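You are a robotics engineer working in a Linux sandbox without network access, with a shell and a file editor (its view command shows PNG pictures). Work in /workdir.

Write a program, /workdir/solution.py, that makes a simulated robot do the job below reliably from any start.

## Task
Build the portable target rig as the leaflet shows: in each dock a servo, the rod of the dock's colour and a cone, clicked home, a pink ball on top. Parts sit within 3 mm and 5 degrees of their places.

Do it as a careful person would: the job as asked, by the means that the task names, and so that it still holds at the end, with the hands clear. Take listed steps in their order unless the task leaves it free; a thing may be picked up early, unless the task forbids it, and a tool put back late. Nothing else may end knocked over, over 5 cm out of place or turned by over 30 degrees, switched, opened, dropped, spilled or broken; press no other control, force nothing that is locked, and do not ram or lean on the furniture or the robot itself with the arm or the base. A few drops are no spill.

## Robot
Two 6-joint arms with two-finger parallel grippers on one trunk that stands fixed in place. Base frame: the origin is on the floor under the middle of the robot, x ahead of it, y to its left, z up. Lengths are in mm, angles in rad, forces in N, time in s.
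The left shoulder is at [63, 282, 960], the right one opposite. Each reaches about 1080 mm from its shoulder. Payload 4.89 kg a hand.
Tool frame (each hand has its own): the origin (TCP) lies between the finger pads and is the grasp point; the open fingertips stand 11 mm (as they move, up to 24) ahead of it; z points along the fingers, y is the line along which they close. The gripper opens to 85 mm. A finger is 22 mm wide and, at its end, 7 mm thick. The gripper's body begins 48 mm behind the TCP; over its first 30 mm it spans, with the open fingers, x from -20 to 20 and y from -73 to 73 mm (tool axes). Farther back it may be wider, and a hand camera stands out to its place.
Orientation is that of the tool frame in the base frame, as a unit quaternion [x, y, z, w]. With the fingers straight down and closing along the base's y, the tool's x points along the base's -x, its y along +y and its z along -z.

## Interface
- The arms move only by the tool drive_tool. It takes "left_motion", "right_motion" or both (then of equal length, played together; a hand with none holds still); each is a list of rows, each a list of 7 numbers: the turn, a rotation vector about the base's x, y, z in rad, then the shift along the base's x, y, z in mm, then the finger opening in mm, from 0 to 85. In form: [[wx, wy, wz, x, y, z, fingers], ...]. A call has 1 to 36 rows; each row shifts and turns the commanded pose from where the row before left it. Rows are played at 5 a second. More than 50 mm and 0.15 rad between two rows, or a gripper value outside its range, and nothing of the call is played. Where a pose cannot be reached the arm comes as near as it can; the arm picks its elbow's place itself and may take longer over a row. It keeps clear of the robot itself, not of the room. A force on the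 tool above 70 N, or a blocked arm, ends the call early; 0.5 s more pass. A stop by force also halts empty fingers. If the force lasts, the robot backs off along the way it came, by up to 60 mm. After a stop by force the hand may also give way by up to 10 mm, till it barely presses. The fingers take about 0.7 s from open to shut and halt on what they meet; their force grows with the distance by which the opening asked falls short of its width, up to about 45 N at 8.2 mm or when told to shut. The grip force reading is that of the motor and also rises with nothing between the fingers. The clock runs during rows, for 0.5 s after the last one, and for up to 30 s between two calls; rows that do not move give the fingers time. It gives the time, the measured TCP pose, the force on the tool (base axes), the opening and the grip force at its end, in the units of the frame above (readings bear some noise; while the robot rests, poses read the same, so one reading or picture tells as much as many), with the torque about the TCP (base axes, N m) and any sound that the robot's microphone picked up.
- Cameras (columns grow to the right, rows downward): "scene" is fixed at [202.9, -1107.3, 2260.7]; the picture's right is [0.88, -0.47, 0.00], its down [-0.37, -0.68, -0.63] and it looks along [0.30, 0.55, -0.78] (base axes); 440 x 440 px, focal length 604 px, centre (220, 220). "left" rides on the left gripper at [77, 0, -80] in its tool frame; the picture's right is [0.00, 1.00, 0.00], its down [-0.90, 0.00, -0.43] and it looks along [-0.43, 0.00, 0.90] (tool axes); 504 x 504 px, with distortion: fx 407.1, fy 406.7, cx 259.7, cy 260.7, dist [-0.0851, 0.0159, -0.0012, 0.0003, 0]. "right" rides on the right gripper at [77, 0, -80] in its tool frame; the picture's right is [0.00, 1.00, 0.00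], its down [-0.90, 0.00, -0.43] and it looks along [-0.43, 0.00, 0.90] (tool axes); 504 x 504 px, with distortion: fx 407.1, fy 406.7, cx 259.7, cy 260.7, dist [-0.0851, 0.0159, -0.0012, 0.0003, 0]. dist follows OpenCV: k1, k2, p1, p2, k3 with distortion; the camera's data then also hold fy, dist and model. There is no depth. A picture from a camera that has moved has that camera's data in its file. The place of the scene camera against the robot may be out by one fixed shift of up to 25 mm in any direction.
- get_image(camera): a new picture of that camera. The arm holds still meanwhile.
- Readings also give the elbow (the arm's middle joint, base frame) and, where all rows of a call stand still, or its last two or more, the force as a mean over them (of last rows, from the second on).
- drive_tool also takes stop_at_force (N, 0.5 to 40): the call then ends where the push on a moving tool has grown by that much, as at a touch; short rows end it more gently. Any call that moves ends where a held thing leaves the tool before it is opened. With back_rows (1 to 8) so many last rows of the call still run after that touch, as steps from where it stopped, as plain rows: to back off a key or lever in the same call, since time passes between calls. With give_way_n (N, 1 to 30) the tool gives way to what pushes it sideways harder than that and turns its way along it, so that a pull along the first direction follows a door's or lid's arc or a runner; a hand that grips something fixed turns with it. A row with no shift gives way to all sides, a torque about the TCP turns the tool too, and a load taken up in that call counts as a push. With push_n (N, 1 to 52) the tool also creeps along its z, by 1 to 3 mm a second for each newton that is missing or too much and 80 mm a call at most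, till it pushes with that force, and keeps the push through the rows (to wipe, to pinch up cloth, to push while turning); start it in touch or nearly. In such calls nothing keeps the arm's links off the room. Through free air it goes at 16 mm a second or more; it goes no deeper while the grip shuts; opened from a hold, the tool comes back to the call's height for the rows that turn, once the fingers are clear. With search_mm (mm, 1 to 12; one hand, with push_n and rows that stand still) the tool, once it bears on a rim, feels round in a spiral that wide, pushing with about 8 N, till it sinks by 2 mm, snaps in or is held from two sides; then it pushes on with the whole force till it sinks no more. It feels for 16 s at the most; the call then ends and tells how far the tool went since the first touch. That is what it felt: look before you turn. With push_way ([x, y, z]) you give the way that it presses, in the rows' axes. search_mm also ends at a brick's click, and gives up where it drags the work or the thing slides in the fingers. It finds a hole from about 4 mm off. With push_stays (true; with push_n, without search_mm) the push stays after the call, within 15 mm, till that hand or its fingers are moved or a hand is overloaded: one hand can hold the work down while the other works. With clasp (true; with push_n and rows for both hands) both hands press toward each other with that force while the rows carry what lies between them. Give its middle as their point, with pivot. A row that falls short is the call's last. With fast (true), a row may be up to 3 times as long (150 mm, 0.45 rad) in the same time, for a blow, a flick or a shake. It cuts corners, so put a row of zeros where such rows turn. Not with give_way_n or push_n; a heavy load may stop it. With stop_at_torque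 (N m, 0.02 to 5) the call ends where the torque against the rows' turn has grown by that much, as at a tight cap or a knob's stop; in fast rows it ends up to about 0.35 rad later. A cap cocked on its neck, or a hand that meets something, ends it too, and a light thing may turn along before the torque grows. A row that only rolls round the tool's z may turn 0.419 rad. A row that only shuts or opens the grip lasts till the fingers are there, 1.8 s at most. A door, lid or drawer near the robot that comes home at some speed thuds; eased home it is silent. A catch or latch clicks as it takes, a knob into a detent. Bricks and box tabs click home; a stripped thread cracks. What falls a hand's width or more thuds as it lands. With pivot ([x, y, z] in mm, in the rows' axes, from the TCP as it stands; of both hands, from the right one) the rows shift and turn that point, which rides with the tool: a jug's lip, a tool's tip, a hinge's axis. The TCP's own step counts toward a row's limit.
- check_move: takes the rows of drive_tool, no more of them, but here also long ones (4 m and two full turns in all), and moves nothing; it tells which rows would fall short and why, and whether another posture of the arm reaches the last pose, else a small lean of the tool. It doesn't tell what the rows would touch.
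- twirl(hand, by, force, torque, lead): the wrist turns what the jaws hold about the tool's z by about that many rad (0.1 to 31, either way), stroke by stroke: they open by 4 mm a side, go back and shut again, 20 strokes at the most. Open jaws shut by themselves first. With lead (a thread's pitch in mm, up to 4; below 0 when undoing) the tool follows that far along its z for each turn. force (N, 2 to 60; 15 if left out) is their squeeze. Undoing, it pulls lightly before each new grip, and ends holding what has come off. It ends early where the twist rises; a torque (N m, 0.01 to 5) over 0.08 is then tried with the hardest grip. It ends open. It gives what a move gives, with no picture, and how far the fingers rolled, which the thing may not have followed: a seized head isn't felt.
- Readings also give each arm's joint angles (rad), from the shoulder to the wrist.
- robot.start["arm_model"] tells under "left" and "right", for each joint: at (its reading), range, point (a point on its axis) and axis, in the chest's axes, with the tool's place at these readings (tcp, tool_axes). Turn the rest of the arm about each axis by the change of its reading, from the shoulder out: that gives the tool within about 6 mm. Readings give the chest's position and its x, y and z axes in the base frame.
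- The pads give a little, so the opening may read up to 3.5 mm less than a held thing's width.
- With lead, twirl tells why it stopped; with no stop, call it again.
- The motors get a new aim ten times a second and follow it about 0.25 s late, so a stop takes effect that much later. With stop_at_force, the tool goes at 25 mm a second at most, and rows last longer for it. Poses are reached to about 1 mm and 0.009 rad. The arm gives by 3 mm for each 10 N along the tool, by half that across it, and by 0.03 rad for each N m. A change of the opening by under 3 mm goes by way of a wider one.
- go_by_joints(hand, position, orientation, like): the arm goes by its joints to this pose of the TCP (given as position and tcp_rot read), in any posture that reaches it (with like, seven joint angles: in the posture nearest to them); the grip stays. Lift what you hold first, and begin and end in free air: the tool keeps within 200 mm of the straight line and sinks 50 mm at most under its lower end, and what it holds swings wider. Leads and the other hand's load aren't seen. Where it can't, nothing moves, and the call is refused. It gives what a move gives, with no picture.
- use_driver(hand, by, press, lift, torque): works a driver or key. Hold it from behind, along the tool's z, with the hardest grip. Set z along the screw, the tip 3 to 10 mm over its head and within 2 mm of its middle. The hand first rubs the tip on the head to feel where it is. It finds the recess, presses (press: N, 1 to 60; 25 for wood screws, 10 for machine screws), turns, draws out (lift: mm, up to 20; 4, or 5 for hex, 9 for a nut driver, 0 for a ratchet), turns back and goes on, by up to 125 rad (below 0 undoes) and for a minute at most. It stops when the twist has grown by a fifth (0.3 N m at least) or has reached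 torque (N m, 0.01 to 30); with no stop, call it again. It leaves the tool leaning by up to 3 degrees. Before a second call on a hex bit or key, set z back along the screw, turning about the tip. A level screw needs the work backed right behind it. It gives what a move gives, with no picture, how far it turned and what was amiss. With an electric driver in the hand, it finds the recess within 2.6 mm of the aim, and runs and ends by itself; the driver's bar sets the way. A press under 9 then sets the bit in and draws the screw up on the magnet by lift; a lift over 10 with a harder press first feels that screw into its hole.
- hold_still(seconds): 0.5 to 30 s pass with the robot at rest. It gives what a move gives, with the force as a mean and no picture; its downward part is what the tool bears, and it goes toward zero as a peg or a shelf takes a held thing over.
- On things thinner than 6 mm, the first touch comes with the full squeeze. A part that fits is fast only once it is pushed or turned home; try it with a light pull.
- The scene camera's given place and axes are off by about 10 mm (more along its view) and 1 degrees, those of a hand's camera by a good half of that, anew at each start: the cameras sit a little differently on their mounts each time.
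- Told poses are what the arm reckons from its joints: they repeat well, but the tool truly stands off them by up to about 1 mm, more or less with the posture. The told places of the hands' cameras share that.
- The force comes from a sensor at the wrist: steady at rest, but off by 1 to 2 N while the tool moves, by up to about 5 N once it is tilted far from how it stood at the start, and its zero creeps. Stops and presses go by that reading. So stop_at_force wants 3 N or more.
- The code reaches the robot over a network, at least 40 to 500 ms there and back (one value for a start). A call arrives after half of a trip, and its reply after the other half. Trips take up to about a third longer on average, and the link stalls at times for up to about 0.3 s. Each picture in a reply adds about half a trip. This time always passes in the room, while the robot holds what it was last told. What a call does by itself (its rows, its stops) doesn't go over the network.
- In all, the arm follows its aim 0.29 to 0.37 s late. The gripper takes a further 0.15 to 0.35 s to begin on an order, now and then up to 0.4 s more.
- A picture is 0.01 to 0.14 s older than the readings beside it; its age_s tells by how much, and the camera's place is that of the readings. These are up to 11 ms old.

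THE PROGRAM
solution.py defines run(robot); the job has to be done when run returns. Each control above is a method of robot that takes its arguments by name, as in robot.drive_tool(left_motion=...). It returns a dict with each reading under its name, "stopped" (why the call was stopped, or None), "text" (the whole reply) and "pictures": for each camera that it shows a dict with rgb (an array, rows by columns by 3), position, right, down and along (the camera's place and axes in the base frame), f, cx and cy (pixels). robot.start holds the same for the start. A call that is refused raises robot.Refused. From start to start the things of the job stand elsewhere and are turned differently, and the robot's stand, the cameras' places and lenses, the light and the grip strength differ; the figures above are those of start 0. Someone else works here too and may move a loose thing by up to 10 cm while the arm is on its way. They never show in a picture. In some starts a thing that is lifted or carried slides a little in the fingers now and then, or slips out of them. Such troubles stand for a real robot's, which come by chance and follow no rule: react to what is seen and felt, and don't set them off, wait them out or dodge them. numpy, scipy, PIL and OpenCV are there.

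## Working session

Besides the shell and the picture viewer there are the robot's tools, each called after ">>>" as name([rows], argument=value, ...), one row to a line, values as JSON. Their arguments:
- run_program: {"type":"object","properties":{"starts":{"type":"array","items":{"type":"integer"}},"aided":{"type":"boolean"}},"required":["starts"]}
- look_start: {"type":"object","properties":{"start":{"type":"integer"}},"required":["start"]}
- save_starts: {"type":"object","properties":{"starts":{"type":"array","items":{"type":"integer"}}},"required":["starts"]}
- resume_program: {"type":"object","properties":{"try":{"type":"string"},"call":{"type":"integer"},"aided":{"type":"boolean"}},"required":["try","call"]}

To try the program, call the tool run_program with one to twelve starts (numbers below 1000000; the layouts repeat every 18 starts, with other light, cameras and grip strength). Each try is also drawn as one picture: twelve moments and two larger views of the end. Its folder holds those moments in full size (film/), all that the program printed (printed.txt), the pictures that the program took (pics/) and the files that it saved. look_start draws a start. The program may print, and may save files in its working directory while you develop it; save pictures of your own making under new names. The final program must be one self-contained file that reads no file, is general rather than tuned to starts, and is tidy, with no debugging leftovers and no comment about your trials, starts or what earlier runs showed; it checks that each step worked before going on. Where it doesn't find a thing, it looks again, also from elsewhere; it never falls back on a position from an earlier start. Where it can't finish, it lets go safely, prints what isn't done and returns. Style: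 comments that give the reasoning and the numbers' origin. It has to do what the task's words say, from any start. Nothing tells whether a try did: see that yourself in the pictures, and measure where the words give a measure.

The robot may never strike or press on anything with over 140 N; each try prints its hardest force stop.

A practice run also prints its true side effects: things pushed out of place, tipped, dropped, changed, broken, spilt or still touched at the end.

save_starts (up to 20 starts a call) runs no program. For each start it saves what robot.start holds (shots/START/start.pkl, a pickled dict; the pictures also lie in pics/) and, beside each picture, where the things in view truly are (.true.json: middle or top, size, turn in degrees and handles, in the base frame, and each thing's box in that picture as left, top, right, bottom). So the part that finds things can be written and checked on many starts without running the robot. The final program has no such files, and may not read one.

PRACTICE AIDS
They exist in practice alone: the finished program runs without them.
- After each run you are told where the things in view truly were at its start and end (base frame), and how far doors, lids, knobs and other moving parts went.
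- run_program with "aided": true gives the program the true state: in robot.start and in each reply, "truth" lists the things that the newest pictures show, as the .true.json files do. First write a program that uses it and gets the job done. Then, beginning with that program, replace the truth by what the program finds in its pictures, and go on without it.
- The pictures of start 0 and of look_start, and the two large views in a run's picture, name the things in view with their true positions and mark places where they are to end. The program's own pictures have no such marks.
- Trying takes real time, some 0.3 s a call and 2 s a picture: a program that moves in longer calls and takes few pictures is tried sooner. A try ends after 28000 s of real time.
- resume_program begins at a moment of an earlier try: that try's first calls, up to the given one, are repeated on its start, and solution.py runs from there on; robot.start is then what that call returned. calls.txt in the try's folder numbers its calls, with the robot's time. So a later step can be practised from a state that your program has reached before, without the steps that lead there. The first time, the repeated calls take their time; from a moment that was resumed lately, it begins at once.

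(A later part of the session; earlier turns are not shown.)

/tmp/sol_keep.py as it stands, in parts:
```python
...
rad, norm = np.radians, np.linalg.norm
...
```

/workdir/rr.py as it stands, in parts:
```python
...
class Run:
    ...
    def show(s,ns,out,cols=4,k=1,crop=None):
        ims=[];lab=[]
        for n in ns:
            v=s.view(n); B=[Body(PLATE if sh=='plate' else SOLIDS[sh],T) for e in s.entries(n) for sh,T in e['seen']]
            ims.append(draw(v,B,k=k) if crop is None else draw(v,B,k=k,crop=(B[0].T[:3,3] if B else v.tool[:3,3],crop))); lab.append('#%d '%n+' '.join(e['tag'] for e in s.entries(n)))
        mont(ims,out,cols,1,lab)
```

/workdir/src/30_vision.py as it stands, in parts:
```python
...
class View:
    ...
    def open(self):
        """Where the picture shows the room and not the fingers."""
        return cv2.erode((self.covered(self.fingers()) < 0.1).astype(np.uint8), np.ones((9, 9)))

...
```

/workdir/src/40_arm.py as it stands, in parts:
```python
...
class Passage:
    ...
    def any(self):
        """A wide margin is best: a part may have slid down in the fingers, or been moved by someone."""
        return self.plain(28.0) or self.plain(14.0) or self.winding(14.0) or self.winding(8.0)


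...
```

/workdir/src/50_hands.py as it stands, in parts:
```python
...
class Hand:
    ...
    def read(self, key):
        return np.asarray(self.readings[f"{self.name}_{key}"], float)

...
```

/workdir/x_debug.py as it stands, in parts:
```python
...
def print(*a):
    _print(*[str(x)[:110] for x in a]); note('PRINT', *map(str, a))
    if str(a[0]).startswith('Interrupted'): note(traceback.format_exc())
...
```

```bash
cd /workdir && python3 - <<'E'
import glob,re
import numpy as np
for f in sorted(glob.glob('runs/0[01]*_start*/log.txt')):
    L=open(f).read().splitlines(); mv=None
    for i,l in enumerate(L):
        if ' move ' in l: mv=l
        m=re.search(r' held #\d+ +([\d.]+) \[(.*?)\]',l)
        if m and mv and re.search(r' l[0-9]\)',mv):
            c=np.array(m.group(2).split(),float)
            if np.linalg.norm(c[3:])>4:
                print(f[5:-8],mv[7:70],'|',l.strip()); 
                for k in L[i+1:i+7]:
                    if re.search('press|PRINT|set ',k): print('        ',k[:90])
                    if ' move ' in k: break
        if 'PRINT' in l and 'slipped' in l and not any('DROP' in k for k in L[i-4:i]): print('NATURAL DROP',f,mv,'\n   ','\n    '.join(k[:150] for k in L[i-4:i+4]))
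E
```

```text
009_start0 move left yellow(791,345,795 l0)->yellow cost 4.4 tilt 24 w8 | 341.6 held #55  0.49 [0.1 1.7 0.0 4.0 0.1 -5.1] 8.10
009_start0 move left yellow(791,345,795 l0)->yellow cost 4.4 tilt 24 w8 | 345.5 held #56  0.73 [-0.1 -2.4 -0.0 -3.3 0.0 3.8] 8.10
009_start0 move right ball(717,-555,768 l0)->red cost 5.6 tilt 0 w58 | 557.8 held #88  0.19 [0.0 -0.0 0.0 1.8 -0.1 -4.2] 46.60
          557.8 PRINT the ball has slipped from the fingers
NATURAL DROP runs/009_start0/log.txt  545.5 move right ball(717,-555,768 l0)->red cost 5.6 tilt 0 w58 
     545.5 move right ball(717,-555,768 l0)->red cost 5.6 tilt 0 w58
     549.4 take #87  0.85 [0.0 0.0 0.0 -0.5 -0.2 0.3]
     555.2 shut 46.60 58.00
     557.8 held #88  0.19 [0.0 -0.0 0.0 1.8 -0.1 -4.2] 46.60
     557.8 PRINT the ball has slipped from the fingers
     570.8 stock 20
     570.8 move right ball(642,-397,768 l0)->red cost 5.7 tilt 0 w58
     574.5 take #94  0.88 [0.0 0.0 0.0 -0.3 -0.1 0.4]
009_start0 move right ball(642,-397,768 l0)->red cost 5.7 tilt 0 w58 | 581.9 held #95  0.25 [-0.0 -0.0 0.0 0.6 -0.0 -27.2] 47.40
          581.9 PRINT the ball has slipped from the fingers
NATURAL DROP runs/009_start0/log.txt  570.8 move right ball(642,-397,768 l0)->red cost 5.7 tilt 0 w58 
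     574.5 take #94  0.88 [0.0 0.0 0.0 -0.3 -0.1 0.4]
     580.3 shut 47.40 58.00
     581.9   ! right [641.3 -397.7 794.0] stopped in row 6 (right hand): the held thing left the tool; the commanded pose is now the measured one {} None
     581.9 held #95  0.25 [-0.0 -0.0 0.0 0.6 -0.0 -27.2] 47.40
     581.9 PRINT the ball has slipped from the fingers
     594.4 stock 20
     594.4 move right ball(646,-387,768 l0)->red cost 5.6 tilt 0 w58
     598.0 take #101  0.87 [0.0 0.0 0.0 -0.1 0.0 0.0]
009_start0 move right ball(646,-387,768 l0)->red cost 5.6 tilt 0 w58 | 606.4 held #102  0.11 [-0.0 0.0 0.0 2.4 0.0 -5.9] 46.60
          606.4 PRINT the ball has slipped from the fingers
NATURAL DROP runs/009_start0/log.txt  594.4 move right ball(646,-387,768 l0)->red cost 5.6 tilt 0 w58 
     594.4 move right ball(646,-387,768 l0)->red cost 5.6 tilt 0 w58
     598.0 take #101  0.87 [0.0 0.0 0.0 -0.1 0.0 0.0]
     603.8 shut 47.40 58.00
     606.4 held #102  0.11 [-0.0 0.0 0.0 2.4 0.0 -5.9] 46.60
     606.4 PRINT the ball has slipped from the fingers
     618.7 stock 20
     618.7 move right ball(717,-542,769 l0)->red cost 5.7 tilt 0 w58
     622.8 take #108  0.86 [0.0 0.0 0.0 -0.2 0.1 -0.2]
NATURAL DROP runs/009_start0/log.txt  618.7 move right ball(717,-542,769 l0)->red cost 5.7 tilt 0 w58 
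     618.7 move right ball(717,-542,769 l0)->red cost 5.7 tilt 0 w58
     622.8 take #108  0.86 [0.0 0.0 0.0 -0.2 0.1 -0.2]
     628.6 shut 47.40 58.00
     631.2 held #109  0.17 [0.0 0.0 0.0 1.0 0.1 -2.2] 47.40
     631.2 PRINT the ball has slipped from the fingers
     643.5 stock 20
     643.5 move right ball(711,-524,769 l0)->red cost 5.9 tilt 0 w58
     648.3 take #115  0.86 [0.0 0.0 0.0 -0.1 -0.2 -0.3]
009_start0 move right ball(711,-524,769 l0)->red cost 5.9 tilt 0 w58 | 657.5 held #116  0.16 [0.0 0.0 0.0 2.6 0.0 -6.0] 46.60
          657.5 PRINT the ball has slipped from the fingers
NATURAL DROP runs/009_start0/log.txt  643.5 move right ball(711,-524,769 l0)->red cost 5.9 tilt 0 w58 
     643.5 move right ball(711,-524,769 l0)->red cost 5.9 tilt 0 w58
     648.3 take #115  0.86 [0.0 0.0 0.0 -0.1 -0.2 -0.3]
     654.9 shut 46.60 58.00
     657.5 held #116  0.16 [0.0 0.0 0.0 2.6 0.0 -6.0] 46.60
     657.5 PRINT the ball has slipped from the fingers
     670.0 stock 19
     742.1 stock 19
     742.1 move right ball(1003,-187,768 l0)->red cost 6.1 tilt 0 w58
009_start0 move right ball(1003,-187,768 l0)->red cost 6.1 tilt 0 w58 | 759.6 held #145  0.16 [-0.0 0.0 -0.0 9.4 0.1 -19.2] 47.40
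          759.6 PRINT the ball has slipped from the fingers
NATURAL DROP runs/009_start0/log.txt  742.1 move right ball(1003,-187,768 l0)->red cost 6.1 tilt 0 w58 
     742.1 move right ball(1003,-187,768 l0)->red cost 6.1 tilt 0 w58
     751.5 take #144  0.82 [0.0 0.0 0.0 -0.3 0.9 0.9]
     757.0 shut 47.40 58.00
     759.6 held #145  0.16 [-0.0 0.0 -0.0 9.4 0.1 -19.2] 47.40
     759.6 PRINT the ball has slipped from the fingers
     770.9 stock 19
     842.5 stock 19
     842.5 move right ball(989,-206,769 l0)->red cost 5.9 tilt 0 w58
009_start0 move right ball(989,-206,769 l0)->red cost 5.9 tilt 0 w58 | 859.4 held #171  0.20 [0.0 0.0 0.0 4.3 0.0 -10.3] 47.40
          859.4 PRINT the ball has slipped from the fingers
NATURAL DROP runs/009_start0/log.txt  842.5 move right ball(989,-206,769 l0)->red cost 5.9 tilt 0 w58 
     852.2 take #170  0.85 [0.0 0.0 0.0 -0.2 0.3 0.3]
     858.6 shut 44.40 58.00
     859.4   ! right [986.9 -209.4 776.2] stopped in row 1 (right hand): the held thing left the tool; the commanded pose is now the measured one {} None
     859.4 held #171  0.20 [0.0 0.0 0.0 4.3 0.0 -10.3] 47.40
     859.4 PRINT the ball has slipped from the fingers
     872.8 stock 19
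     944.2 stock 19
     944.2 move right ball(967,-215,769 l0)->red cost 5.9 tilt 0 w58
009_start0 move right ball(967,-215,769 l0)->red cost 5.9 tilt 0 w58 | 963.6 held #198  0.15 [0.0 -0.0 -0.0 2.6 -0.1 -5.8] 46.60
          963.6 PRINT the ball has slipped from the fingers
NATURAL DROP runs/009_start0/log.txt  944.2 move right ball(967,-215,769 l0)->red cost 5.9 tilt 0 w58 
     944.2 move right ball(967,-215,769 l0)->red cost 5.9 tilt 0 w58
     954.1 take #197  0.85 [0.0 0.0 0.0 -0.3 0.5 -0.2]
     961.0 shut 46.60 58.00
     963.6 held #198  0.15 [0.0 -0.0 -0.0 2.6 -0.1 -5.8] 46.60
     963.6 PRINT the ball has slipped from the fingers
     981.4 stock 19
    1053.6 stock 19
    1053.6 move right ball(963,-218,769 l0)->red cost 6.1 tilt 0 w58
NATURAL DROP runs/009_start0/log.txt 1053.6 move right ball(963,-218,769 l0)->red cost 6.1 tilt 0 w58 
    1053.6 move right ball(963,-218,769 l0)->red cost 6.1 tilt 0 w58
    1064.2 take #225  0.82 [0.0 0.0 0.0 -0.3 0.3 -0.3]
    1070.0 shut 47.40 58.00
    1072.6 held #226  0.15 [0.0 0.0 0.0 1.0 0.1 -2.3] 47.40
    1072.6 PRINT the ball has slipped from the fingers
    1091.1 stock 19
    1163.6 stock 19
    1163.6 move right ball(649,-368,768 l0)->red cost 6.6 tilt 0 w58
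009_start0 move right ball(649,-368,768 l0)->red cost 6.6 tilt 0 w58 | 1181.5 held #254  0.13 [0.0 0.0 -0.0 2.8 0.1 -5.7] 46.60
         1181.5 PRINT the ball has slipped from the fingers
NATURAL DROP runs/009_start0/log.txt 1163.6 move right ball(649,-368,768 l0)->red cost 6.6 tilt 0 w58 
    1163.6 move right ball(649,-368,768 l0)->red cost 6.6 tilt 0 w58
    1172.1 take #253  0.77 [0.0 0.0 0.0 0.2 0.5 0.6]
    1178.9 shut 46.60 58.00
    1181.5 held #254  0.13 [0.0 0.0 -0.0 2.8 0.1 -5.7] 46.60
    1181.5 PRINT the ball has slipped from the fingers
    1195.0 stock 19
011_start0 move right ball(717,-554,768 l0)->blue cost 10.9 tilt 0 w58 | 622.9 held #97  0.58 [-0.0 0.0 -0.0 0.3 0.0 -4.6] 37.40
          633.5 set [0.0 -0.8 -1.6] [-3.0 0.7 -0.3]
011_start0 move right ball(642,-397,768 l0)->yellow cost 8.3 tilt 0 w58 | 650.5 held #101  0.69 [0.0 0.0 0.0 0.6 0.0 -4.2] 37.70
          659.4 set [0.3 -0.5 -1.8] [-2.3 0.9 -0.9]
011_start0 move right ball(1003,-188,768 l0)->green cost 9.3 tilt 0 w58 | 675.6 held #105  0.53 [0.0 -0.0 0.0 0.9 0.1 -4.0] 37.70
          684.4 set [0.3 -0.3 -1.5] [-2.1 0.8 -0.8]
011_start0 move left ball(980,19,769 l0)->white cost 15.0 tilt 0 w58 | 705.1 held #109  0.44 [0.0 0.0 0.0 -0.1 0.1 -5.9] 37.40
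011_start0 move left ball(979,20,768 l0)->white cost 13.9 tilt 0 w58 | 764.2 held #124  0.50 [-0.0 -0.0 -0.0 -0.1 0.1 -4.8] 37.40
011_start0 move left ball(978,22,768 l0)->white cost 13.8 tilt 0 w58 | 873.7 held #154  0.53 [0.0 0.0 -0.0 0.1 0.1 -4.4] 37.70
011_start0 move left ball(978,23,768 l0)->white cost 13.8 tilt 0 w58 | 929.5 held #169  0.49 [0.0 0.0 -0.0 0.8 0.1 -4.8] 37.40
011_start0 move left ball(972,26,768 l0)->white cost 14.4 tilt 0 w58 | 985.8 held #184  0.46 [-0.0 -0.0 0.0 0.2 0.1 -4.1] 37.40
011_start0 move left ball(955,30,768 l0)->white cost 33.9 tilt 0 w58 | 1126.8 held #217  0.54 [-0.0 -0.0 -0.0 0.3 0.1 -5.1] 37.70
011_start0 move left ball(955,31,768 l0)->white cost 26.8 tilt 0 w58 | 1185.5 held #232  0.54 [-0.0 -0.0 0.0 0.5 0.2 -4.1] 37.70
011_start0 move left ball(947,33,768 l0)->white cost 34.4 tilt 0 w58 | 1243.0 held #247  0.39 [-0.0 -0.0 0.0 0.5 0.1 -4.8] 37.40
011_start1 move right ball(614,-417,769 l0)->yellow cost 8.0 tilt 0 w58 | 770.1 held #123  0.64 [0.0 -0.0 0.0 0.4 -0.0 -4.4] 37.70
          779.4 set [-0.1 -0.1 -1.6] [-1.1 0.6 0.1]
011_start1 move right ball(781,-568,769 l0)->green cost 8.6 tilt 0 w58 | 796.8 held #127  0.65 [0.0 0.0 0.0 -0.0 -0.0 -4.1] 38.00
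          806.4 set [-0.2 0.0 -1.7] [-0.7 0.3 -0.1]
011_start2 move right ball(880,-607,768 l0)->yellow cost 7.5 tilt 0 w58 | 629.8 held #101  0.58 [0.0 0.0 0.0 0.1 0.0 -4.0] 37.20
          639.8 set [1.1 -0.6 -1.1] [0.1 0.3 0.3]
011_start3 move left ball(973,53,768 l0)->[732.0 616.0 769.0] cost 5.1 til | 119.4 held #23  0.54 [0.0 0.0 -0.0 0.2 0.1 -4.0] 38.00
          130.6 set [0.2 0.3 -1.7] [0.6 -0.6 0.2]
011_start3 move right ball(782,-467,769 l0)->green cost 10.4 tilt 0 w58 | 678.8 held #103  0.65 [-0.0 0.0 -0.0 0.8 -0.0 -4.8] 37.60
          688.4 set [-0.6 0.6 -0.4] [0.8 0.6 -1.0]
011_start3 move right ball(1021,-70,769 l0)->white cost 9.1 tilt 0 w58 | 704.4 held #107  0.55 [0.0 0.0 -0.0 0.7 0.0 -4.3] 37.60
          714.1 set [-0.1 1.1 -0.7] [0.8 0.7 -0.4]
NATURAL DROP runs/012_start4/log.txt  328.7 move left white(870,410,806 l0)->white cost 4.5 tilt 32 w8 
     340.1 shut 8.20 8
     343.1 held #47  0.71 [0.2 -1.3 0.0 -0.4 0.3 -1.0] 8.20
     347.6   ! left [822.4 61.0 947.5] stopped in row 15 (left hand): the held thing left the tool; the commanded pose is now the measured one {} thud
     347.6 held #48  0.02 [-0.0 0.0 0.0 -0.4 -0.0 -0.8] 0.00
     352.6 PRINT the white rod has slipped from the fingers
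     366.5 found white [924.8 174.0 754.6] 99.51
     366.5 stock 20
     366.5 move left green(861,341,815 l0)->green cost 4.4 tilt 24 w8
012_start4 move left ball(659,-79,768 l0)->[660.0 -80.0 769.0] cost 4.7 ti | 576.4 held #78  0.51 [-0.0 -0.0 0.0 0.4 0.1 -4.6] 37.10
          584.3 set [0.2 -0.2 -1.0] [0.1 0.6 0.4]
012_start4 move left ball(659,-79,768 l0)->[660.0 -80.0 769.0] cost 4.7 ti | 601.9 held #82  0.58 [-0.0 0.0 0.0 0.5 0.1 -4.0] 37.70
          609.6 set [-0.6 0.4 -1.2] [0.2 0.6 0.4]
012_start4 move left ball(659,-79,768 l0)->[660.0 -80.0 769.0] cost 4.7 ti | 627.2 held #86  0.53 [0.0 0.0 0.0 0.5 0.1 -4.3] 37.10
          634.9 set [0.4 0.1 -1.1] [0.0 0.6 0.7]
012_start4 move left ball(659,-79,768 l0)->[660.0 -80.0 769.0] cost 4.7 ti | 652.2 held #90  0.58 [-0.0 0.0 0.0 0.3 0.1 -4.2] 38.10
          659.9 set [0.1 -0.2 -1.0] [0.0 0.4 0.1]
012_start4 move left ball(659,-79,768 l0)->[660.0 -80.0 769.0] cost 4.7 ti | 677.3 held #94  0.54 [-0.0 0.0 0.0 0.9 0.1 -4.2] 37.70
          685.2 set [0.3 0.6 -0.8] [0.0 0.1 0.2]
012_start4 move left ball(659,-79,768 l0)->[660.0 -80.0 769.0] cost 4.7 ti | 707.6 held #98  0.64 [-0.0 0.0 -0.0 -5.4 0.1 -3.8] 37.70
          715.5 set [0.6 -0.1 -1.4] [0.0 0.5 0.1]
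012_start4 move left ball(660,-79,768 l0)->[660.0 -80.0 769.0] cost 4.7 ti | 734.0 held #102  0.46 [0.0 0.0 0.0 0.9 0.1 -4.7] 36.70
          741.9 set [0.2 -0.4 -1.4] [0.0 0.2 0.7]
012_start4 move left ball(658,-79,768 l0)->[660.0 -80.0 769.0] cost 4.7 ti | 760.5 held #106  0.51 [0.0 -0.0 0.0 1.0 0.1 -4.6] 37.10
          768.4 set [0.3 0.2 -1.7] [0.0 0.7 0.4]
012_start4 move left ball(659,-79,768 l0)->[660.0 -80.0 769.0] cost 4.7 ti | 786.7 held #110  0.52 [0.0 -0.0 -0.0 1.2 0.1 -4.4] 37.10
          794.5 set [-0.2 0.2 -1.4] [-0.2 0.3 0.2]
012_start4 move left ball(659,-79,769 l0)->[660.0 -80.0 769.0] cost 4.7 ti | 838.2 held #118  0.52 [0.0 0.0 -0.0 0.4 0.1 -4.4] 37.10
          846.0 set [-0.3 -0.2 -0.4] [0.1 0.6 0.4]
012_start4 move left ball(659,-79,768 l0)->[660.0 -80.0 769.0] cost 4.7 ti | 889.0 held #126  0.54 [-0.0 0.0 0.0 0.5 0.1 -4.4] 37.70
          896.8 set [0.4 -0.4 -1.0] [-0.1 0.2 0.3]
012_start4 move left ball(660,-80,768 l0)->[660.0 -80.0 769.0] cost 4.7 ti | 915.7 held #130  0.44 [0.0 0.0 0.0 0.9 0.1 -5.0] 36.70
          923.7 set [-0.2 0.5 -1.4] [-0.5 0.8 0.1]
012_start4 move left ball(658,-78,768 l0)->[660.0 -80.0 769.0] cost 4.7 ti | 941.3 held #134  0.55 [0.0 0.0 0.0 1.0 0.1 -4.3] 37.10
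          949.1 set [0.8 0.2 -1.3] [0.2 0.4 0.1]
012_start4 move left ball(660,-79,769 l0)->[660.0 -80.0 769.0] cost 4.7 ti | 992.2 held #142  0.50 [0.0 -0.0 -0.0 1.1 0.1 -3.9] 37.70
         1000.2 set [0.1 -0.1 -0.7] [0.3 0.3 0.2]
012_start4 move left ball(659,-79,768 l0)->[660.0 -80.0 769.0] cost 4.7 ti | 1018.3 held #146  0.46 [-0.0 0.0 0.0 0.6 0.1 -4.6] 37.10
         1026.1 set [-0.2 0.6 -0.8] [-0.4 0.2 -0.2]
012_start4 move left ball(659,-78,768 l0)->[660.0 -80.0 769.0] cost 4.7 ti | 1043.8 held #150  0.56 [-0.0 0.0 0.0 -0.1 0.1 -4.5] 37.70
         1051.7 set [-0.3 -0.7 -1.1] [-0.5 0.4 0.2]
012_start4 move left ball(659,-80,768 l0)->[660.0 -80.0 769.0] cost 4.7 ti | 1070.2 held #154  0.52 [-0.0 0.0 0.0 1.0 0.1 -4.3] 37.10
         1078.0 set [0.4 -0.2 -1.0] [0.0 0.5 0.4]
012_start4 move left ball(659,-79,768 l0)->[660.0 -80.0 769.0] cost 4.7 ti | 1096.3 held #158  0.49 [0.0 -0.0 0.0 1.3 0.1 -4.5] 37.10
         1104.1 set [-0.4 0.3 -0.5] [0.0 0.4 0.3]
012_start4 move left ball(658,-79,768 l0)->[660.0 -80.0 769.0] cost 4.7 ti | 1121.6 held #162  0.54 [0.0 -0.0 0.0 1.3 0.1 -4.2] 37.70
         1129.4 set [0.4 0.1 -1.0] [-0.2 0.3 0.1]
012_start4 move left ball(660,-79,768 l0)->[660.0 -80.0 769.0] cost 4.7 ti | 1147.8 held #166  0.53 [-0.0 -0.0 0.0 1.2 0.1 -4.3] 37.10
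         1155.7 set [0.1 -0.3 -0.7] [0.1 0.3 0.0]
012_start4 move left ball(659,-79,768 l0)->[660.0 -80.0 769.0] cost 4.7 ti | 1198.8 held #174  0.52 [-0.0 -0.0 -0.0 0.5 0.1 -4.5] 37.10
         1206.6 set [0.7 0.2 -1.2] [-0.2 0.5 0.3]
012_start4 move left ball(659,-79,768 l0)->[660.0 -80.0 769.0] cost 4.7 ti | 1250.9 held #182  0.54 [-0.0 0.0 -0.0 1.0 0.1 -4.4] 37.10
         1258.7 set [-0.0 -0.3 -1.2] [0.0 0.1 0.6]
012_start4 move left ball(659,-80,768 l0)->[660.0 -80.0 769.0] cost 4.7 ti | 1277.0 held #186  0.47 [0.0 -0.0 0.0 0.7 0.1 -4.5] 36.70
         1284.7 set [-0.3 -0.2 -1.3] [-0.2 0.7 0.2]
012_start4 move left ball(658,-79,768 l0)->[660.0 -80.0 769.0] cost 4.7 ti | 1302.3 held #190  0.53 [0.0 -0.0 -0.0 0.7 0.1 -4.1] 37.70
         1310.1 set [-0.3 -0.5 -0.9] [0.2 0.4 0.3]
012_start4 move left ball(659,-79,768 l0)->[660.0 -80.0 769.0] cost 4.7 ti | 1329.0 held #194  0.46 [-0.0 -0.0 0.0 0.2 0.1 -4.7] 36.70
         1336.7 set [-0.3 0.4 -1.0] [0.0 0.7 0.3]
012_start4 move left ball(659,-79,768 l0)->[660.0 -80.0 769.0] cost 4.7 ti | 1380.4 held #202  0.49 [-0.0 0.0 0.0 0.5 0.1 -4.7] 36.70
         1388.2 set [-0.3 0.2 -1.1] [-0.4 0.7 0.5]
012_start4 move left ball(660,-79,768 l0)->[660.0 -80.0 769.0] cost 4.7 ti | 1432.6 held #210  0.53 [-0.0 -0.0 -0.0 0.0 0.1 -4.6] 37.10
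         1440.4 set [-0.5 -0.1 -0.9] [0.2 0.3 0.5]
< truncated lines 196-836 >
... left servo(984,52,782 l0)->red cost 4.3 tilt 32 w47 | 932.9 held #198  0.17 [-11.0 1.0 0.7 -0.9 -8.5 -13.7] 47.90
          934.5 set [0.0 0.2 30.7] [0.1 -4.5 1.3]
          937.4 set [0.0 0.1 30.7] [-0.2 -4.3 0.8]
          940.2 set [0.6 -0.0 30.5] [-0.5 -4.3 1.1]
012_start9 move left servo(984,52,782 l0)->red cost 4.3 tilt 32 w47 | 935.6 held #199  0.18 [-11.0 0.9 0.6 -0.8 -8.6 -13.7] 47.90
          937.4 set [0.0 0.1 30.7] [-0.2 -4.3 0.8]
          940.2 set [0.6 -0.0 30.5] [-0.5 -4.3 1.1]
          942.9 set [0.3 0.4 30.3] [0.1 -4.4 0.8]
012_start9 move left servo(984,52,782 l0)->red cost 4.3 tilt 32 w47 | 941.3 held #201  0.16 [-11.4 0.9 0.7 -0.8 -8.9 -13.5] 47.90
          942.9 set [0.3 0.4 30.3] [0.1 -4.4 0.8]
          945.6 set [0.3 0.4 30.3] [0.2 -4.3 0.5]
          948.4 set [0.2 0.5 30.3] [-0.2 -4.4 0.4]
012_start9 move left servo(984,52,782 l0)->red cost 4.3 tilt 32 w47 | 944.0 held #202  0.17 [-12.3 0.8 0.8 -0.7 -9.5 -13.2] 47.90
          945.6 set [0.3 0.4 30.3] [0.2 -4.3 0.5]
          948.4 set [0.2 0.5 30.3] [-0.2 -4.4 0.4]
          953.6 set [-0.0 -0.6 30.5] [1.5 -2.8 0.7]
012_start9 move left servo(984,52,782 l0)->red cost 4.3 tilt 32 w47 | 946.7 held #203  0.16 [-11.2 0.9 0.6 -0.8 -8.8 -13.5] 47.90
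          948.4 set [0.2 0.5 30.3] [-0.2 -4.4 0.4]
          953.6 set [-0.0 -0.6 30.5] [1.5 -2.8 0.7]
          956.3 set [0.5 0.2 30.6] [1.2 -3.2 0.2]
012_start9 move left servo(984,52,782 l0)->red cost 4.3 tilt 32 w47 | 952.0 held #204  0.24 [5.8 -0.2 -0.2 0.2 12.0 -18.6] 47.90
          953.6 set [-0.0 -0.6 30.5] [1.5 -2.8 0.7]
          956.3 set [0.5 0.2 30.6] [1.2 -3.2 0.2]
          959.0 set [0.5 0.5 30.2] [1.8 -3.1 0.9]
012_start9 move left servo(984,52,782 l0)->red cost 4.3 tilt 32 w47 | 954.7 held #205  0.21 [7.0 -0.2 -0.0 0.2 12.6 -18.1] 47.90
          956.3 set [0.5 0.2 30.6] [1.2 -3.2 0.2]
          959.0 set [0.5 0.5 30.2] [1.8 -3.1 0.9]
          961.9 set [0.8 0.5 30.2] [1.7 -3.5 0.9]
012_start9 move left servo(984,52,782 l0)->red cost 4.3 tilt 32 w47 | 957.4 held #206  0.21 [7.4 -0.1 -0.2 0.2 12.6 -18.4] 47.90
          959.0 set [0.5 0.5 30.2] [1.8 -3.1 0.9]
          961.9 set [0.8 0.5 30.2] [1.7 -3.5 0.9]
          964.6 set [0.7 0.5 30.2] [1.4 -3.2 0.9]
012_start9 move left servo(984,52,782 l0)->red cost 4.3 tilt 32 w47 | 960.1 held #207  0.21 [7.7 -0.1 -0.1 0.2 12.7 -18.6] 47.90
          961.9 set [0.8 0.5 30.2] [1.7 -3.5 0.9]
          964.6 set [0.7 0.5 30.2] [1.4 -3.2 0.9]
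          967.4 set [0.6 0.4 30.2] [1.3 -3.0 0.5]
012_start9 move left servo(984,52,782 l0)->red cost 4.3 tilt 32 w47 | 963.0 held #208  0.23 [6.8 -0.1 0.1 0.1 12.5 -18.4] 47.90
          964.6 set [0.7 0.5 30.2] [1.4 -3.2 0.9]
          967.4 set [0.6 0.4 30.2] [1.3 -3.0 0.5]
          972.4 set [0.1 0.2 30.0] [2.3 -0.6 1.2]
012_start9 move left servo(984,52,782 l0)->red cost 4.3 tilt 32 w47 | 965.7 held #209  0.21 [6.5 -0.1 0.0 0.1 12.4 -18.3] 47.90
          967.4 set [0.6 0.4 30.2] [1.3 -3.0 0.5]
          972.4 set [0.1 0.2 30.0] [2.3 -0.6 1.2]
          975.4 set [0.6 0.2 30.2] [1.9 -0.9 1.0]
012_start9 move left servo(984,52,782 l0)->red cost 4.3 tilt 32 w47 | 970.7 held #210  0.19 [-6.0 1.7 0.2 -1.9 -0.4 -16.3] 47.90
          972.4 set [0.1 0.2 30.0] [2.3 -0.6 1.2]
          975.4 set [0.6 0.2 30.2] [1.9 -0.9 1.0]
          978.0 set [0.6 0.5 29.8] [1.6 -0.8 1.0]
012_start9 move left servo(984,52,782 l0)->red cost 4.3 tilt 32 w47 | 973.5 held #211  0.20 [-2.7 1.1 0.1 -1.3 3.2 -19.6] 47.90
          975.4 set [0.6 0.2 30.2] [1.9 -0.9 1.0]
          978.0 set [0.6 0.5 29.8] [1.6 -0.8 1.0]
          980.9 set [0.3 0.4 29.8] [2.0 -0.8 0.9]
012_start9 move left servo(984,52,782 l0)->red cost 4.3 tilt 32 w47 | 976.4 held #212  0.21 [-2.0 1.3 0.2 -1.4 3.0 -19.3] 47.90
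          978.0 set [0.6 0.5 29.8] [1.6 -0.8 1.0]
          980.9 set [0.3 0.4 29.8] [2.0 -0.8 0.9]
          983.7 set [0.2 0.3 29.8] [1.9 -1.1 0.6]
012_start9 move left servo(984,52,782 l0)->red cost 4.3 tilt 32 w47 | 979.1 held #213  0.18 [-2.5 0.7 -0.3 -0.8 3.4 -19.7] 47.90
          980.9 set [0.3 0.4 29.8] [2.0 -0.8 0.9]
          983.7 set [0.2 0.3 29.8] [1.9 -1.1 0.6]
          986.4 set [0.8 1.0 29.9] [1.9 -1.3 1.4]
012_start9 move left servo(984,52,782 l0)->red cost 4.3 tilt 32 w47 | 981.9 held #214  0.18 [-2.7 1.0 0.2 -1.1 3.0 -19.5] 47.90
          983.7 set [0.2 0.3 29.8] [1.9 -1.1 0.6]
          986.4 set [0.8 1.0 29.9] [1.9 -1.3 1.4]
          997.8 PRINT the servo has slipped from the fingers
012_start9 move left servo(984,52,782 l0)->red cost 4.3 tilt 32 w47 | 984.8 held #215  0.18 [-5.1 1.9 0.6 -2.0 -0.4 -16.8] 47.90
          986.4 set [0.8 1.0 29.9] [1.9 -1.3 1.4]
          997.8 PRINT the servo has slipped from the fingers
NATURAL DROP runs/012_start9/log.txt  268.1 move left servo(984,52,782 l0)->red cost 4.3 tilt 32 w47 
     984.8 held #215  0.18 [-5.1 1.9 0.6 -2.0 -0.4 -16.8] 47.90
     986.4 set [0.8 1.0 29.9] [1.9 -1.3 1.4]
     993.4   ! left [849.1 517.8 859.9] stopped in row 27 (left hand): the held thing left the tool; the commanded pose is now the measured one {} None
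     993.4 held #216  0.00 [0.3 -0.0 0.0 0.0 1.1 1.1] 0.00
     997.8 PRINT the servo has slipped from the fingers
    1010.0 found servo [813.8 521.3 783.0] 0.00
    1010.0 stock 20
    1010.0 move left servo(813,521,783 l0)->red cost 4.4 tilt 12 w26
012_start9 move left ball(652,-193,768 l0)->blue cost 10.4 tilt 0 w58 | 1366.6 held #271  0.66 [0.0 0.0 0.0 -2.4 0.1 -7.6] 37.40
         1375.3 set [0.7 0.1 -0.5] [0.1 -2.9 -0.3]
012_start9 move right ball(790,-564,769 l0)->yellow cost 8.0 tilt 0 w58 | 1396.4 held #275  0.61 [0.0 0.0 0.0 0.2 0.1 -5.4] 37.40
         1406.4 set [0.2 0.5 -1.5] [-0.3 -0.8 0.3]
012_start9 move right ball(698,-324,773 l0)->green cost 10.7 tilt 0 w58 | 1422.4 held #279  0.31 [0.0 0.0 -0.0 -3.0 0.0 -2.7] 42.50
         1431.4 set [0.4 0.2 -1.1] [0.3 -0.3 0.3]
012_start9 move right ball(698,-324,773 l0)->green cost 10.7 tilt 0 w58 | 1426.6 held #280  0.60 [0.0 0.0 -0.0 3.3 0.1 -5.7] 37.10
         1431.4 set [0.4 0.2 -1.1] [0.3 -0.3 0.3]
012_start9 move right ball(948,-125,768 l0)->white cost 11.3 tilt 0 w58 | 1450.3 held #283  0.64 [0.0 -0.0 0.0 -0.7 0.1 -4.7] 37.40
         1461.1 set [0.4 0.4 -1.5] [-0.1 -0.1 0.8]
013_start10 move right ball(629,-533,768 l0)->blue cost 10.4 tilt 0 w58 | 1143.7 held #165  0.67 [-0.0 0.0 0.0 -0.2 -0.1 -4.2] 38.00
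         1156.4 set [0.8 0.1 -1.4] [0.9 -1.4 -0.2]
013_start10 move right ball(1039,-255,769 l0)->white cost 8.2 tilt 0 w58 | 1364.8 held #197  0.64 [-0.0 -0.0 0.0 0.1 -0.1 -4.7] 37.60
         1376.7 set [0.3 -0.5 -2.0] [0.3 -1.0 0.9]
013_start11 move left green(961,278,816 l0)->green cost 4.4 tilt 24 w8 | 429.1 held #68  0.70 [0.1 0.4 -0.0 0.2 0.2 -41.7] 8.10
          440.6 PRINT the green rod could not be put in its place; looking again
NATURAL DROP runs/013_start11/log.txt  552.7 move left green(948,348,775 l90)->green cost 6.7 tilt 45 w8 
     562.8 take #96  0.49 [-0.2 2.4 -0.0 -3.1 -0.2 0.3]
     569.4 shut 8.10 8
     572.1 held #97  0.57 [0.4 -8.6 0.0 41.6 1.1 0.2] 8.10
     578.4   ! left [879.9 74.5 1036.0] stopped in row 23 (left hand): the held thing left the tool; the commanded pose is now the measured one {} thud
     579.9 PRINT the green rod has slipped from the fingers; looking again
     598.0 found green [990.5 -31.8 753.5] 90.25
     598.0 stock 20
     598.0 move right green(990,-31,753 l90)->green cost 9.3 tilt 60 w8
013_start11 move right ball(651,-380,768 l0)->blue cost 11.4 tilt 0 w58 | 1089.1 held #166  0.53 [-0.0 0.0 -0.0 0.7 0.3 -4.2] 37.50
         1101.3 PRINT the ball has slipped from the fingers; looking again
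013_start11 move right ball(958,-175,769 l0)->yellow cost 9.1 tilt 0 w58 | 1171.0 held #178  0.59 [0.0 0.0 0.0 0.3 0.2 -5.2] 37.50
         1182.8 set [0.1 0.5 -1.6] [-0.3 0.9 0.4]
013_start12 move left servo(662,7,781 l0)->blue cost 3.7 tilt 24 w47 | 356.1 held #54  0.75 [8.8 0.9 0.7 -1.3 7.9 -29.3] 48.00
          361.6 PRINT the servo has slid in the fingers; looking again
013_start12 move left ball(649,-205,769 l0)->red cost 7.3 tilt 0 w58 | 1194.2 held #176  0.60 [0.0 -0.0 -0.0 0.5 -0.0 -4.3] 37.90
         1205.1 set [-0.2 -0.1 -1.8] [-0.3 -0.6 0.1]
013_start13 move right ball(639,-239,769 l0)->yellow cost 7.3 tilt 0 w58 | 2905.4 held #529  0.42 [-0.0 -0.0 0.0 1.3 0.0 -4.8] 37.70
         2914.7 set [1.2 0.5 -1.2] [-0.2 0.4 -0.7]
013_start13 move right ball(711,-667,768 l0)->white cost 7.4 tilt 0 w58 | 2940.8 held #533  0.57 [-0.0 0.0 -0.0 0.4 0.1 -4.4] 37.20
         2951.5 set [0.5 -0.5 -1.1] [-0.9 0.7 -0.8]
014_start14 move left ball(787,-183,774 l0)->[684.0 64.0 769.0] cost 5.2 ti | 144.8 held #27  0.60 [-0.0 -0.0 -0.0 0.9 -0.1 -3.9] 38.10
          155.6 set [0.2 0.5 -1.8] [0.3 0.2 0.4]
014_start14 move left green(928,278,816 l0)->green cost 4.4 tilt 24 w8 | 1036.3 held #203  0.66 [-0.2 -0.3 -0.0 4.4 -0.4 -4.1] 8.00
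         1040.2   press [-0.1 -0.0 14.9] False [-0.6 0.5 2.5]
         1047.4   press [3.1 -1.2 -5.4] True [-1.1 1.9 2.3]
014_start16 move left ball(654,-173,768 l0)->red cost 7.4 tilt 0 w58 | 2044.0 held #340  0.44 [0.0 -0.0 0.0 0.4 0.2 -4.6] 37.20
         2055.2 set [0.8 -0.6 -1.5] [-0.7 -0.5 0.8]
014_start16 move right ball(780,-574,768 l0)->blue cost 11.0 tilt 0 w58 | 2087.3 held #344  0.54 [-0.0 -0.0 0.0 0.6 0.1 -4.3] 37.20
         2100.1 set [0.8 -0.1 -1.3] [1.0 -0.6 0.6]
NATURAL DROP runs/014_start17/log.txt  256.9 move left servo(692,484,781 l0)->white cost 4.3 tilt 24 w26 
     271.8 take #42  0.70 [0.0 0.0 -0.2 0.2 0.4 0.0]
     279.4 shut 26.80 26.80
     281.7 held #43  0.77 [-0.2 0.0 -0.3 -0.3 -0.1 -0.3] 26.80
     289.2   ! left [788.9 -164.6 829.5] stopped in row 28 (left hand): the held thing left the tool; the commanded pose is now the measured one {} None
     291.5 PRINT the servo has slipped from the fingers; looking again
     313.7 found servo [711.0 -123.1 758.0] 104.74
     313.7 stock 20
     347.4 move left servo(772,485,781 l0)->white cost 4.2 tilt 24 w47
014_start17 move left yellow(872,365,796 l0)->yellow cost 4.4 tilt 24 w8 | 796.0 held #113  0.65 [-0.0 -5.0 -0.0 4.3 -0.2 0.9] 8.00
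          805.9   press [0.6 -0.5 -0.4] True [-1.0 1.9 4.8]
NATURAL DROP runs/014_start17/log.txt 2525.9 move left cone(684,375,768 l0)->yellow cost 3.7 tilt 24 w48 
    2530.3 take #438  0.85 [0.0 -0.0 0.0 0.0 -0.0 -0.4]
    2538.3 shut 48.80 48.80
    2541.1 held #439  0.60 [0.3 0.3 0.0 -0.1 0.2 -0.2] 48.80
    2543.8   ! left [714.3 162.8 936.1] stopped in row 8 (left hand): the held thing left the tool; the commanded pose is now the measured one {} None
    2546.7 PRINT the cone has slipped from the fingers; looking again
    2563.8 found cone [683.0 299.4 756.8] 70.72
    2563.8 stock 20
    2571.4 move right cone(897,-202,779 l0)->yellow cost 3.9 tilt 24 w48
014_start17 move left ball(629,-214,769 l0)->red cost 7.3 tilt 0 w58 | 2704.4 held #459  0.56 [0.0 -0.0 0.0 1.3 -0.1 -5.2] 37.50
         2716.3 set [0.5 -0.5 -0.6] [1.6 -0.1 0.6]
014_start17 move right ball(776,-549,769 l0)->blue cost 10.9 tilt 0 w58 | 2750.6 held #464  0.71 [0.0 -0.0 -0.0 -3.7 0.1 2.1] 38.00
         2756.0 set [0.8 0.7 -0.8] [-0.3 0.5 1.2]
017_start32 move left ball(786,-185,774 l0)->[684.0 64.0 769.0] cost 5.1 ti | 159.6 held #27  0.62 [0.0 -0.0 0.0 -0.8 0.0 -6.7] 37.20
          171.1 set [0.8 0.2 -1.3] [0.3 -0.5 -0.1]
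NATURAL DROP runs/017_start32/log.txt  574.3 move left servo(732,544,781 l0)->red cost 4.2 tilt 24 w47 
     592.2 shut 48.00 47.80
     595.7 weight 1.00
     595.7 held #89  0.71 [-1.5 -0.0 0.1 0.0 0.7 -0.4] 48.00
     601.1   ! left [786.6 178.2 834.4] stopped in row 20 (left hand): the held thing left the tool; the commanded pose is now the measured one {} None
     603.0 PRINT the servo has slipped from the fingers; looking again
     618.0 found servo [809.2 269.6 781.3] 0.00
     618.0 stock 20
     618.0 move left servo(809,269,781 l0)->red cost 4.7 tilt 32 w47
NATURAL DROP runs/017_start32/log.txt 1855.2 move right cone(691,-410,780 l0)->white cost 3.7 tilt 24 w48 
    1871.8 shut 48.40 48.80
    1875.8 weight 0.31
    1875.8 held #275  0.87 [-0.1 0.1 0.0 -0.2 0.0 0.1] 48.40
    1878.0   ! right [746.9 -246.8 950.2] stopped in row 7 (right hand): the held thing left the tool; the commanded pose is now the measured one {} None
    1880.2 PRINT the cone has slipped from the fingers; looking again
    1894.5 found cone [665.2 -420.3 762.3] 84.35
    1894.5 stock 20
    1973.6 stock 20
NATURAL DROP runs/017_start32/log.txt 2107.6 move left ball(674,-64,769 l0)->red cost 7.4 tilt 0 w58 
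    2125.8   ! left [672.8 -62.5 816.8] stopped in row 9 (left hand): the held thing left the tool; the commanded pose is now the measured one {} None
    2127.1 weight 0.38
    2127.1 held #329  0.06 [0.0 0.0 0.0 -0.3 0.0 -0.2] 35.60
    2133.1 held #330  0.00 [0.0 0.0 0.0 -0.3 0.0 -0.1] 35.60
    2135.3 PRINT the ball has slipped from the fingers; looking again
    2150.0 stock 19
    2221.0 found ball [675.2 -64.4 769.1] 0.00
    2221.0 stock 20
017_start32 move left ball(690,-152,768 l0)->blue cost 8.8 tilt 0 w58 | 2466.2 held #407  0.61 [0.0 0.0 0.0 -0.5 -0.0 -7.8] 37.20
         2477.5 set [0.8 0.0 -1.0] [0.9 -0.8 0.6]
017_start32 move left ball(682,64,768 l0)->yellow cost 7.9 tilt 0 w58 | 2505.2 held #411  0.42 [-0.0 0.0 0.0 -1.6 -0.1 -8.0] 37.20
         2514.9 set [1.1 -0.1 -1.2] [1.2 -0.7 1.1]
017_start32 move right ball(691,-511,768 l0)->white cost 7.4 tilt 0 w58 | 2550.6 held #415  0.64 [-0.0 0.0 0.0 -1.4 0.1 -6.8] 37.20
         2561.6 set [0.4 0.1 -1.3] [0.1 0.2 -0.1]
NATURAL DROP runs/017_start34/log.txt  525.8 move left yellow(851,367,796 l0)->yellow cost 4.4 tilt 24 w8 
     540.6 shut 7.90 8
     545.1 weight 0.74
     545.1 held #66  0.49 [0.1 -0.6 0.0 1.0 0.2 0.3] 7.90
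     550.9   ! left [784.6 -19.2 942.3] stopped in row 15 (left hand): the held thing left the tool; the commanded pose is now the measured one {} thud
     553.2 PRINT the yellow rod has slipped from the fingers; looking again
     574.8 found yellow [910.3 14.0 756.5] 90.06
     574.8 stock 20
     583.3 move left blue(926,388,825 l0)->blue cost 4.4 tilt 24 w8
017_start34 move right ball(855,-196,777 l0)->white cost 8.5 tilt 0 w58 | 2872.4 held #349  0.60 [0.0 -0.0 0.0 -2.9 -0.1 3.0] 37.20
         2878.2 set [0.5 0.4 -1.8] [-0.2 -0.3 -0.4]
017_start35 move left servo(773,485,781 l0)->yellow cost 4.1 tilt 24 w47 | 350.4 held #45  0.15 [-17.5 0.7 -0.1 -0.5 -10.8 4.2] 34.30
          352.9   press [0.7 1.3 37.1] False [-3.0 -3.7 1.5]
          361.7   press [-0.9 -8.3 37.6] True [-4.4 4.5 4.4]
017_start35 move left servo(984,236,782 l0)->blue cost 4.9 tilt 12 w47 | 414.2 held #50  0.20 [16.8 1.5 -4.7 -0.9 15.5 -23.2] 34.30
          416.8   press [0.1 -1.9 35.8] False [-1.7 -4.1 2.8]
          429.3   press [-2.1 7.1 36.1] True [0.6 -1.8 0.0]
017_start35 move left ball(1038,48,769 l0)->green cost 17.3 tilt 0 w58 | 3115.7 held #442  0.54 [-0.0 0.0 0.0 -0.3 0.1 -4.7] 38.20
         3136.0 set [0.7 -0.4 -1.1] [0.3 -5.6 -2.3]
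```

```bash
cd /workdir; awk '$1>1290 && $1<1900' runs/017_start32/log.txt | grep -E 'move|found|stock|PRINT|!' | cut -c1-130 | head -30; cat > t.py <<'E'
from rr import *
r=Run('017_start32')
r.show([172,173,174,175,176,177,178,179],'/tmp/a.png',4)
E
python3 t.py
```

```text
1295.0 move NUDGE left green[1013.0 71.7 746.1] by [-1.4 -25.0 0.0] cost -1.1
1424.6 found green [1003.8 61.2 746.0] 91.36
1424.6 stock 20
1441.0 move NUDGE left green[1003.8 61.2 746.0] by [-6.1 -24.3 0.0] cost -1.0
1479.4   ! left [470.7 449.3 1091.1]  {} pop
1563.6 found green [1001.7 61.6 746.1] 91.34
1563.6 stock 20
1649.1 stock 20
1730.6 stock 20
1730.6 move right cone(896,-509,768 l0)->red cost 3.7 tilt 24 w48
1785.4 move left cone(684,280,768 l0)->blue cost 3.7 tilt 24 w48
1824.5 move right cone(933,-146,768 l0)->yellow cost 3.7 tilt 24 w48
1855.2 move right cone(691,-410,780 l0)->white cost 3.7 tilt 24 w48
1878.0   ! right [746.9 -246.8 950.2] stopped in row 7 (right hand): the held thing left the tool; the commanded pose is now the m
1880.2 PRINT the cone has slipped from the fingers; looking again
1894.5 found cone [665.2 -420.3 762.3] 84.35
1894.5 stock 20
```

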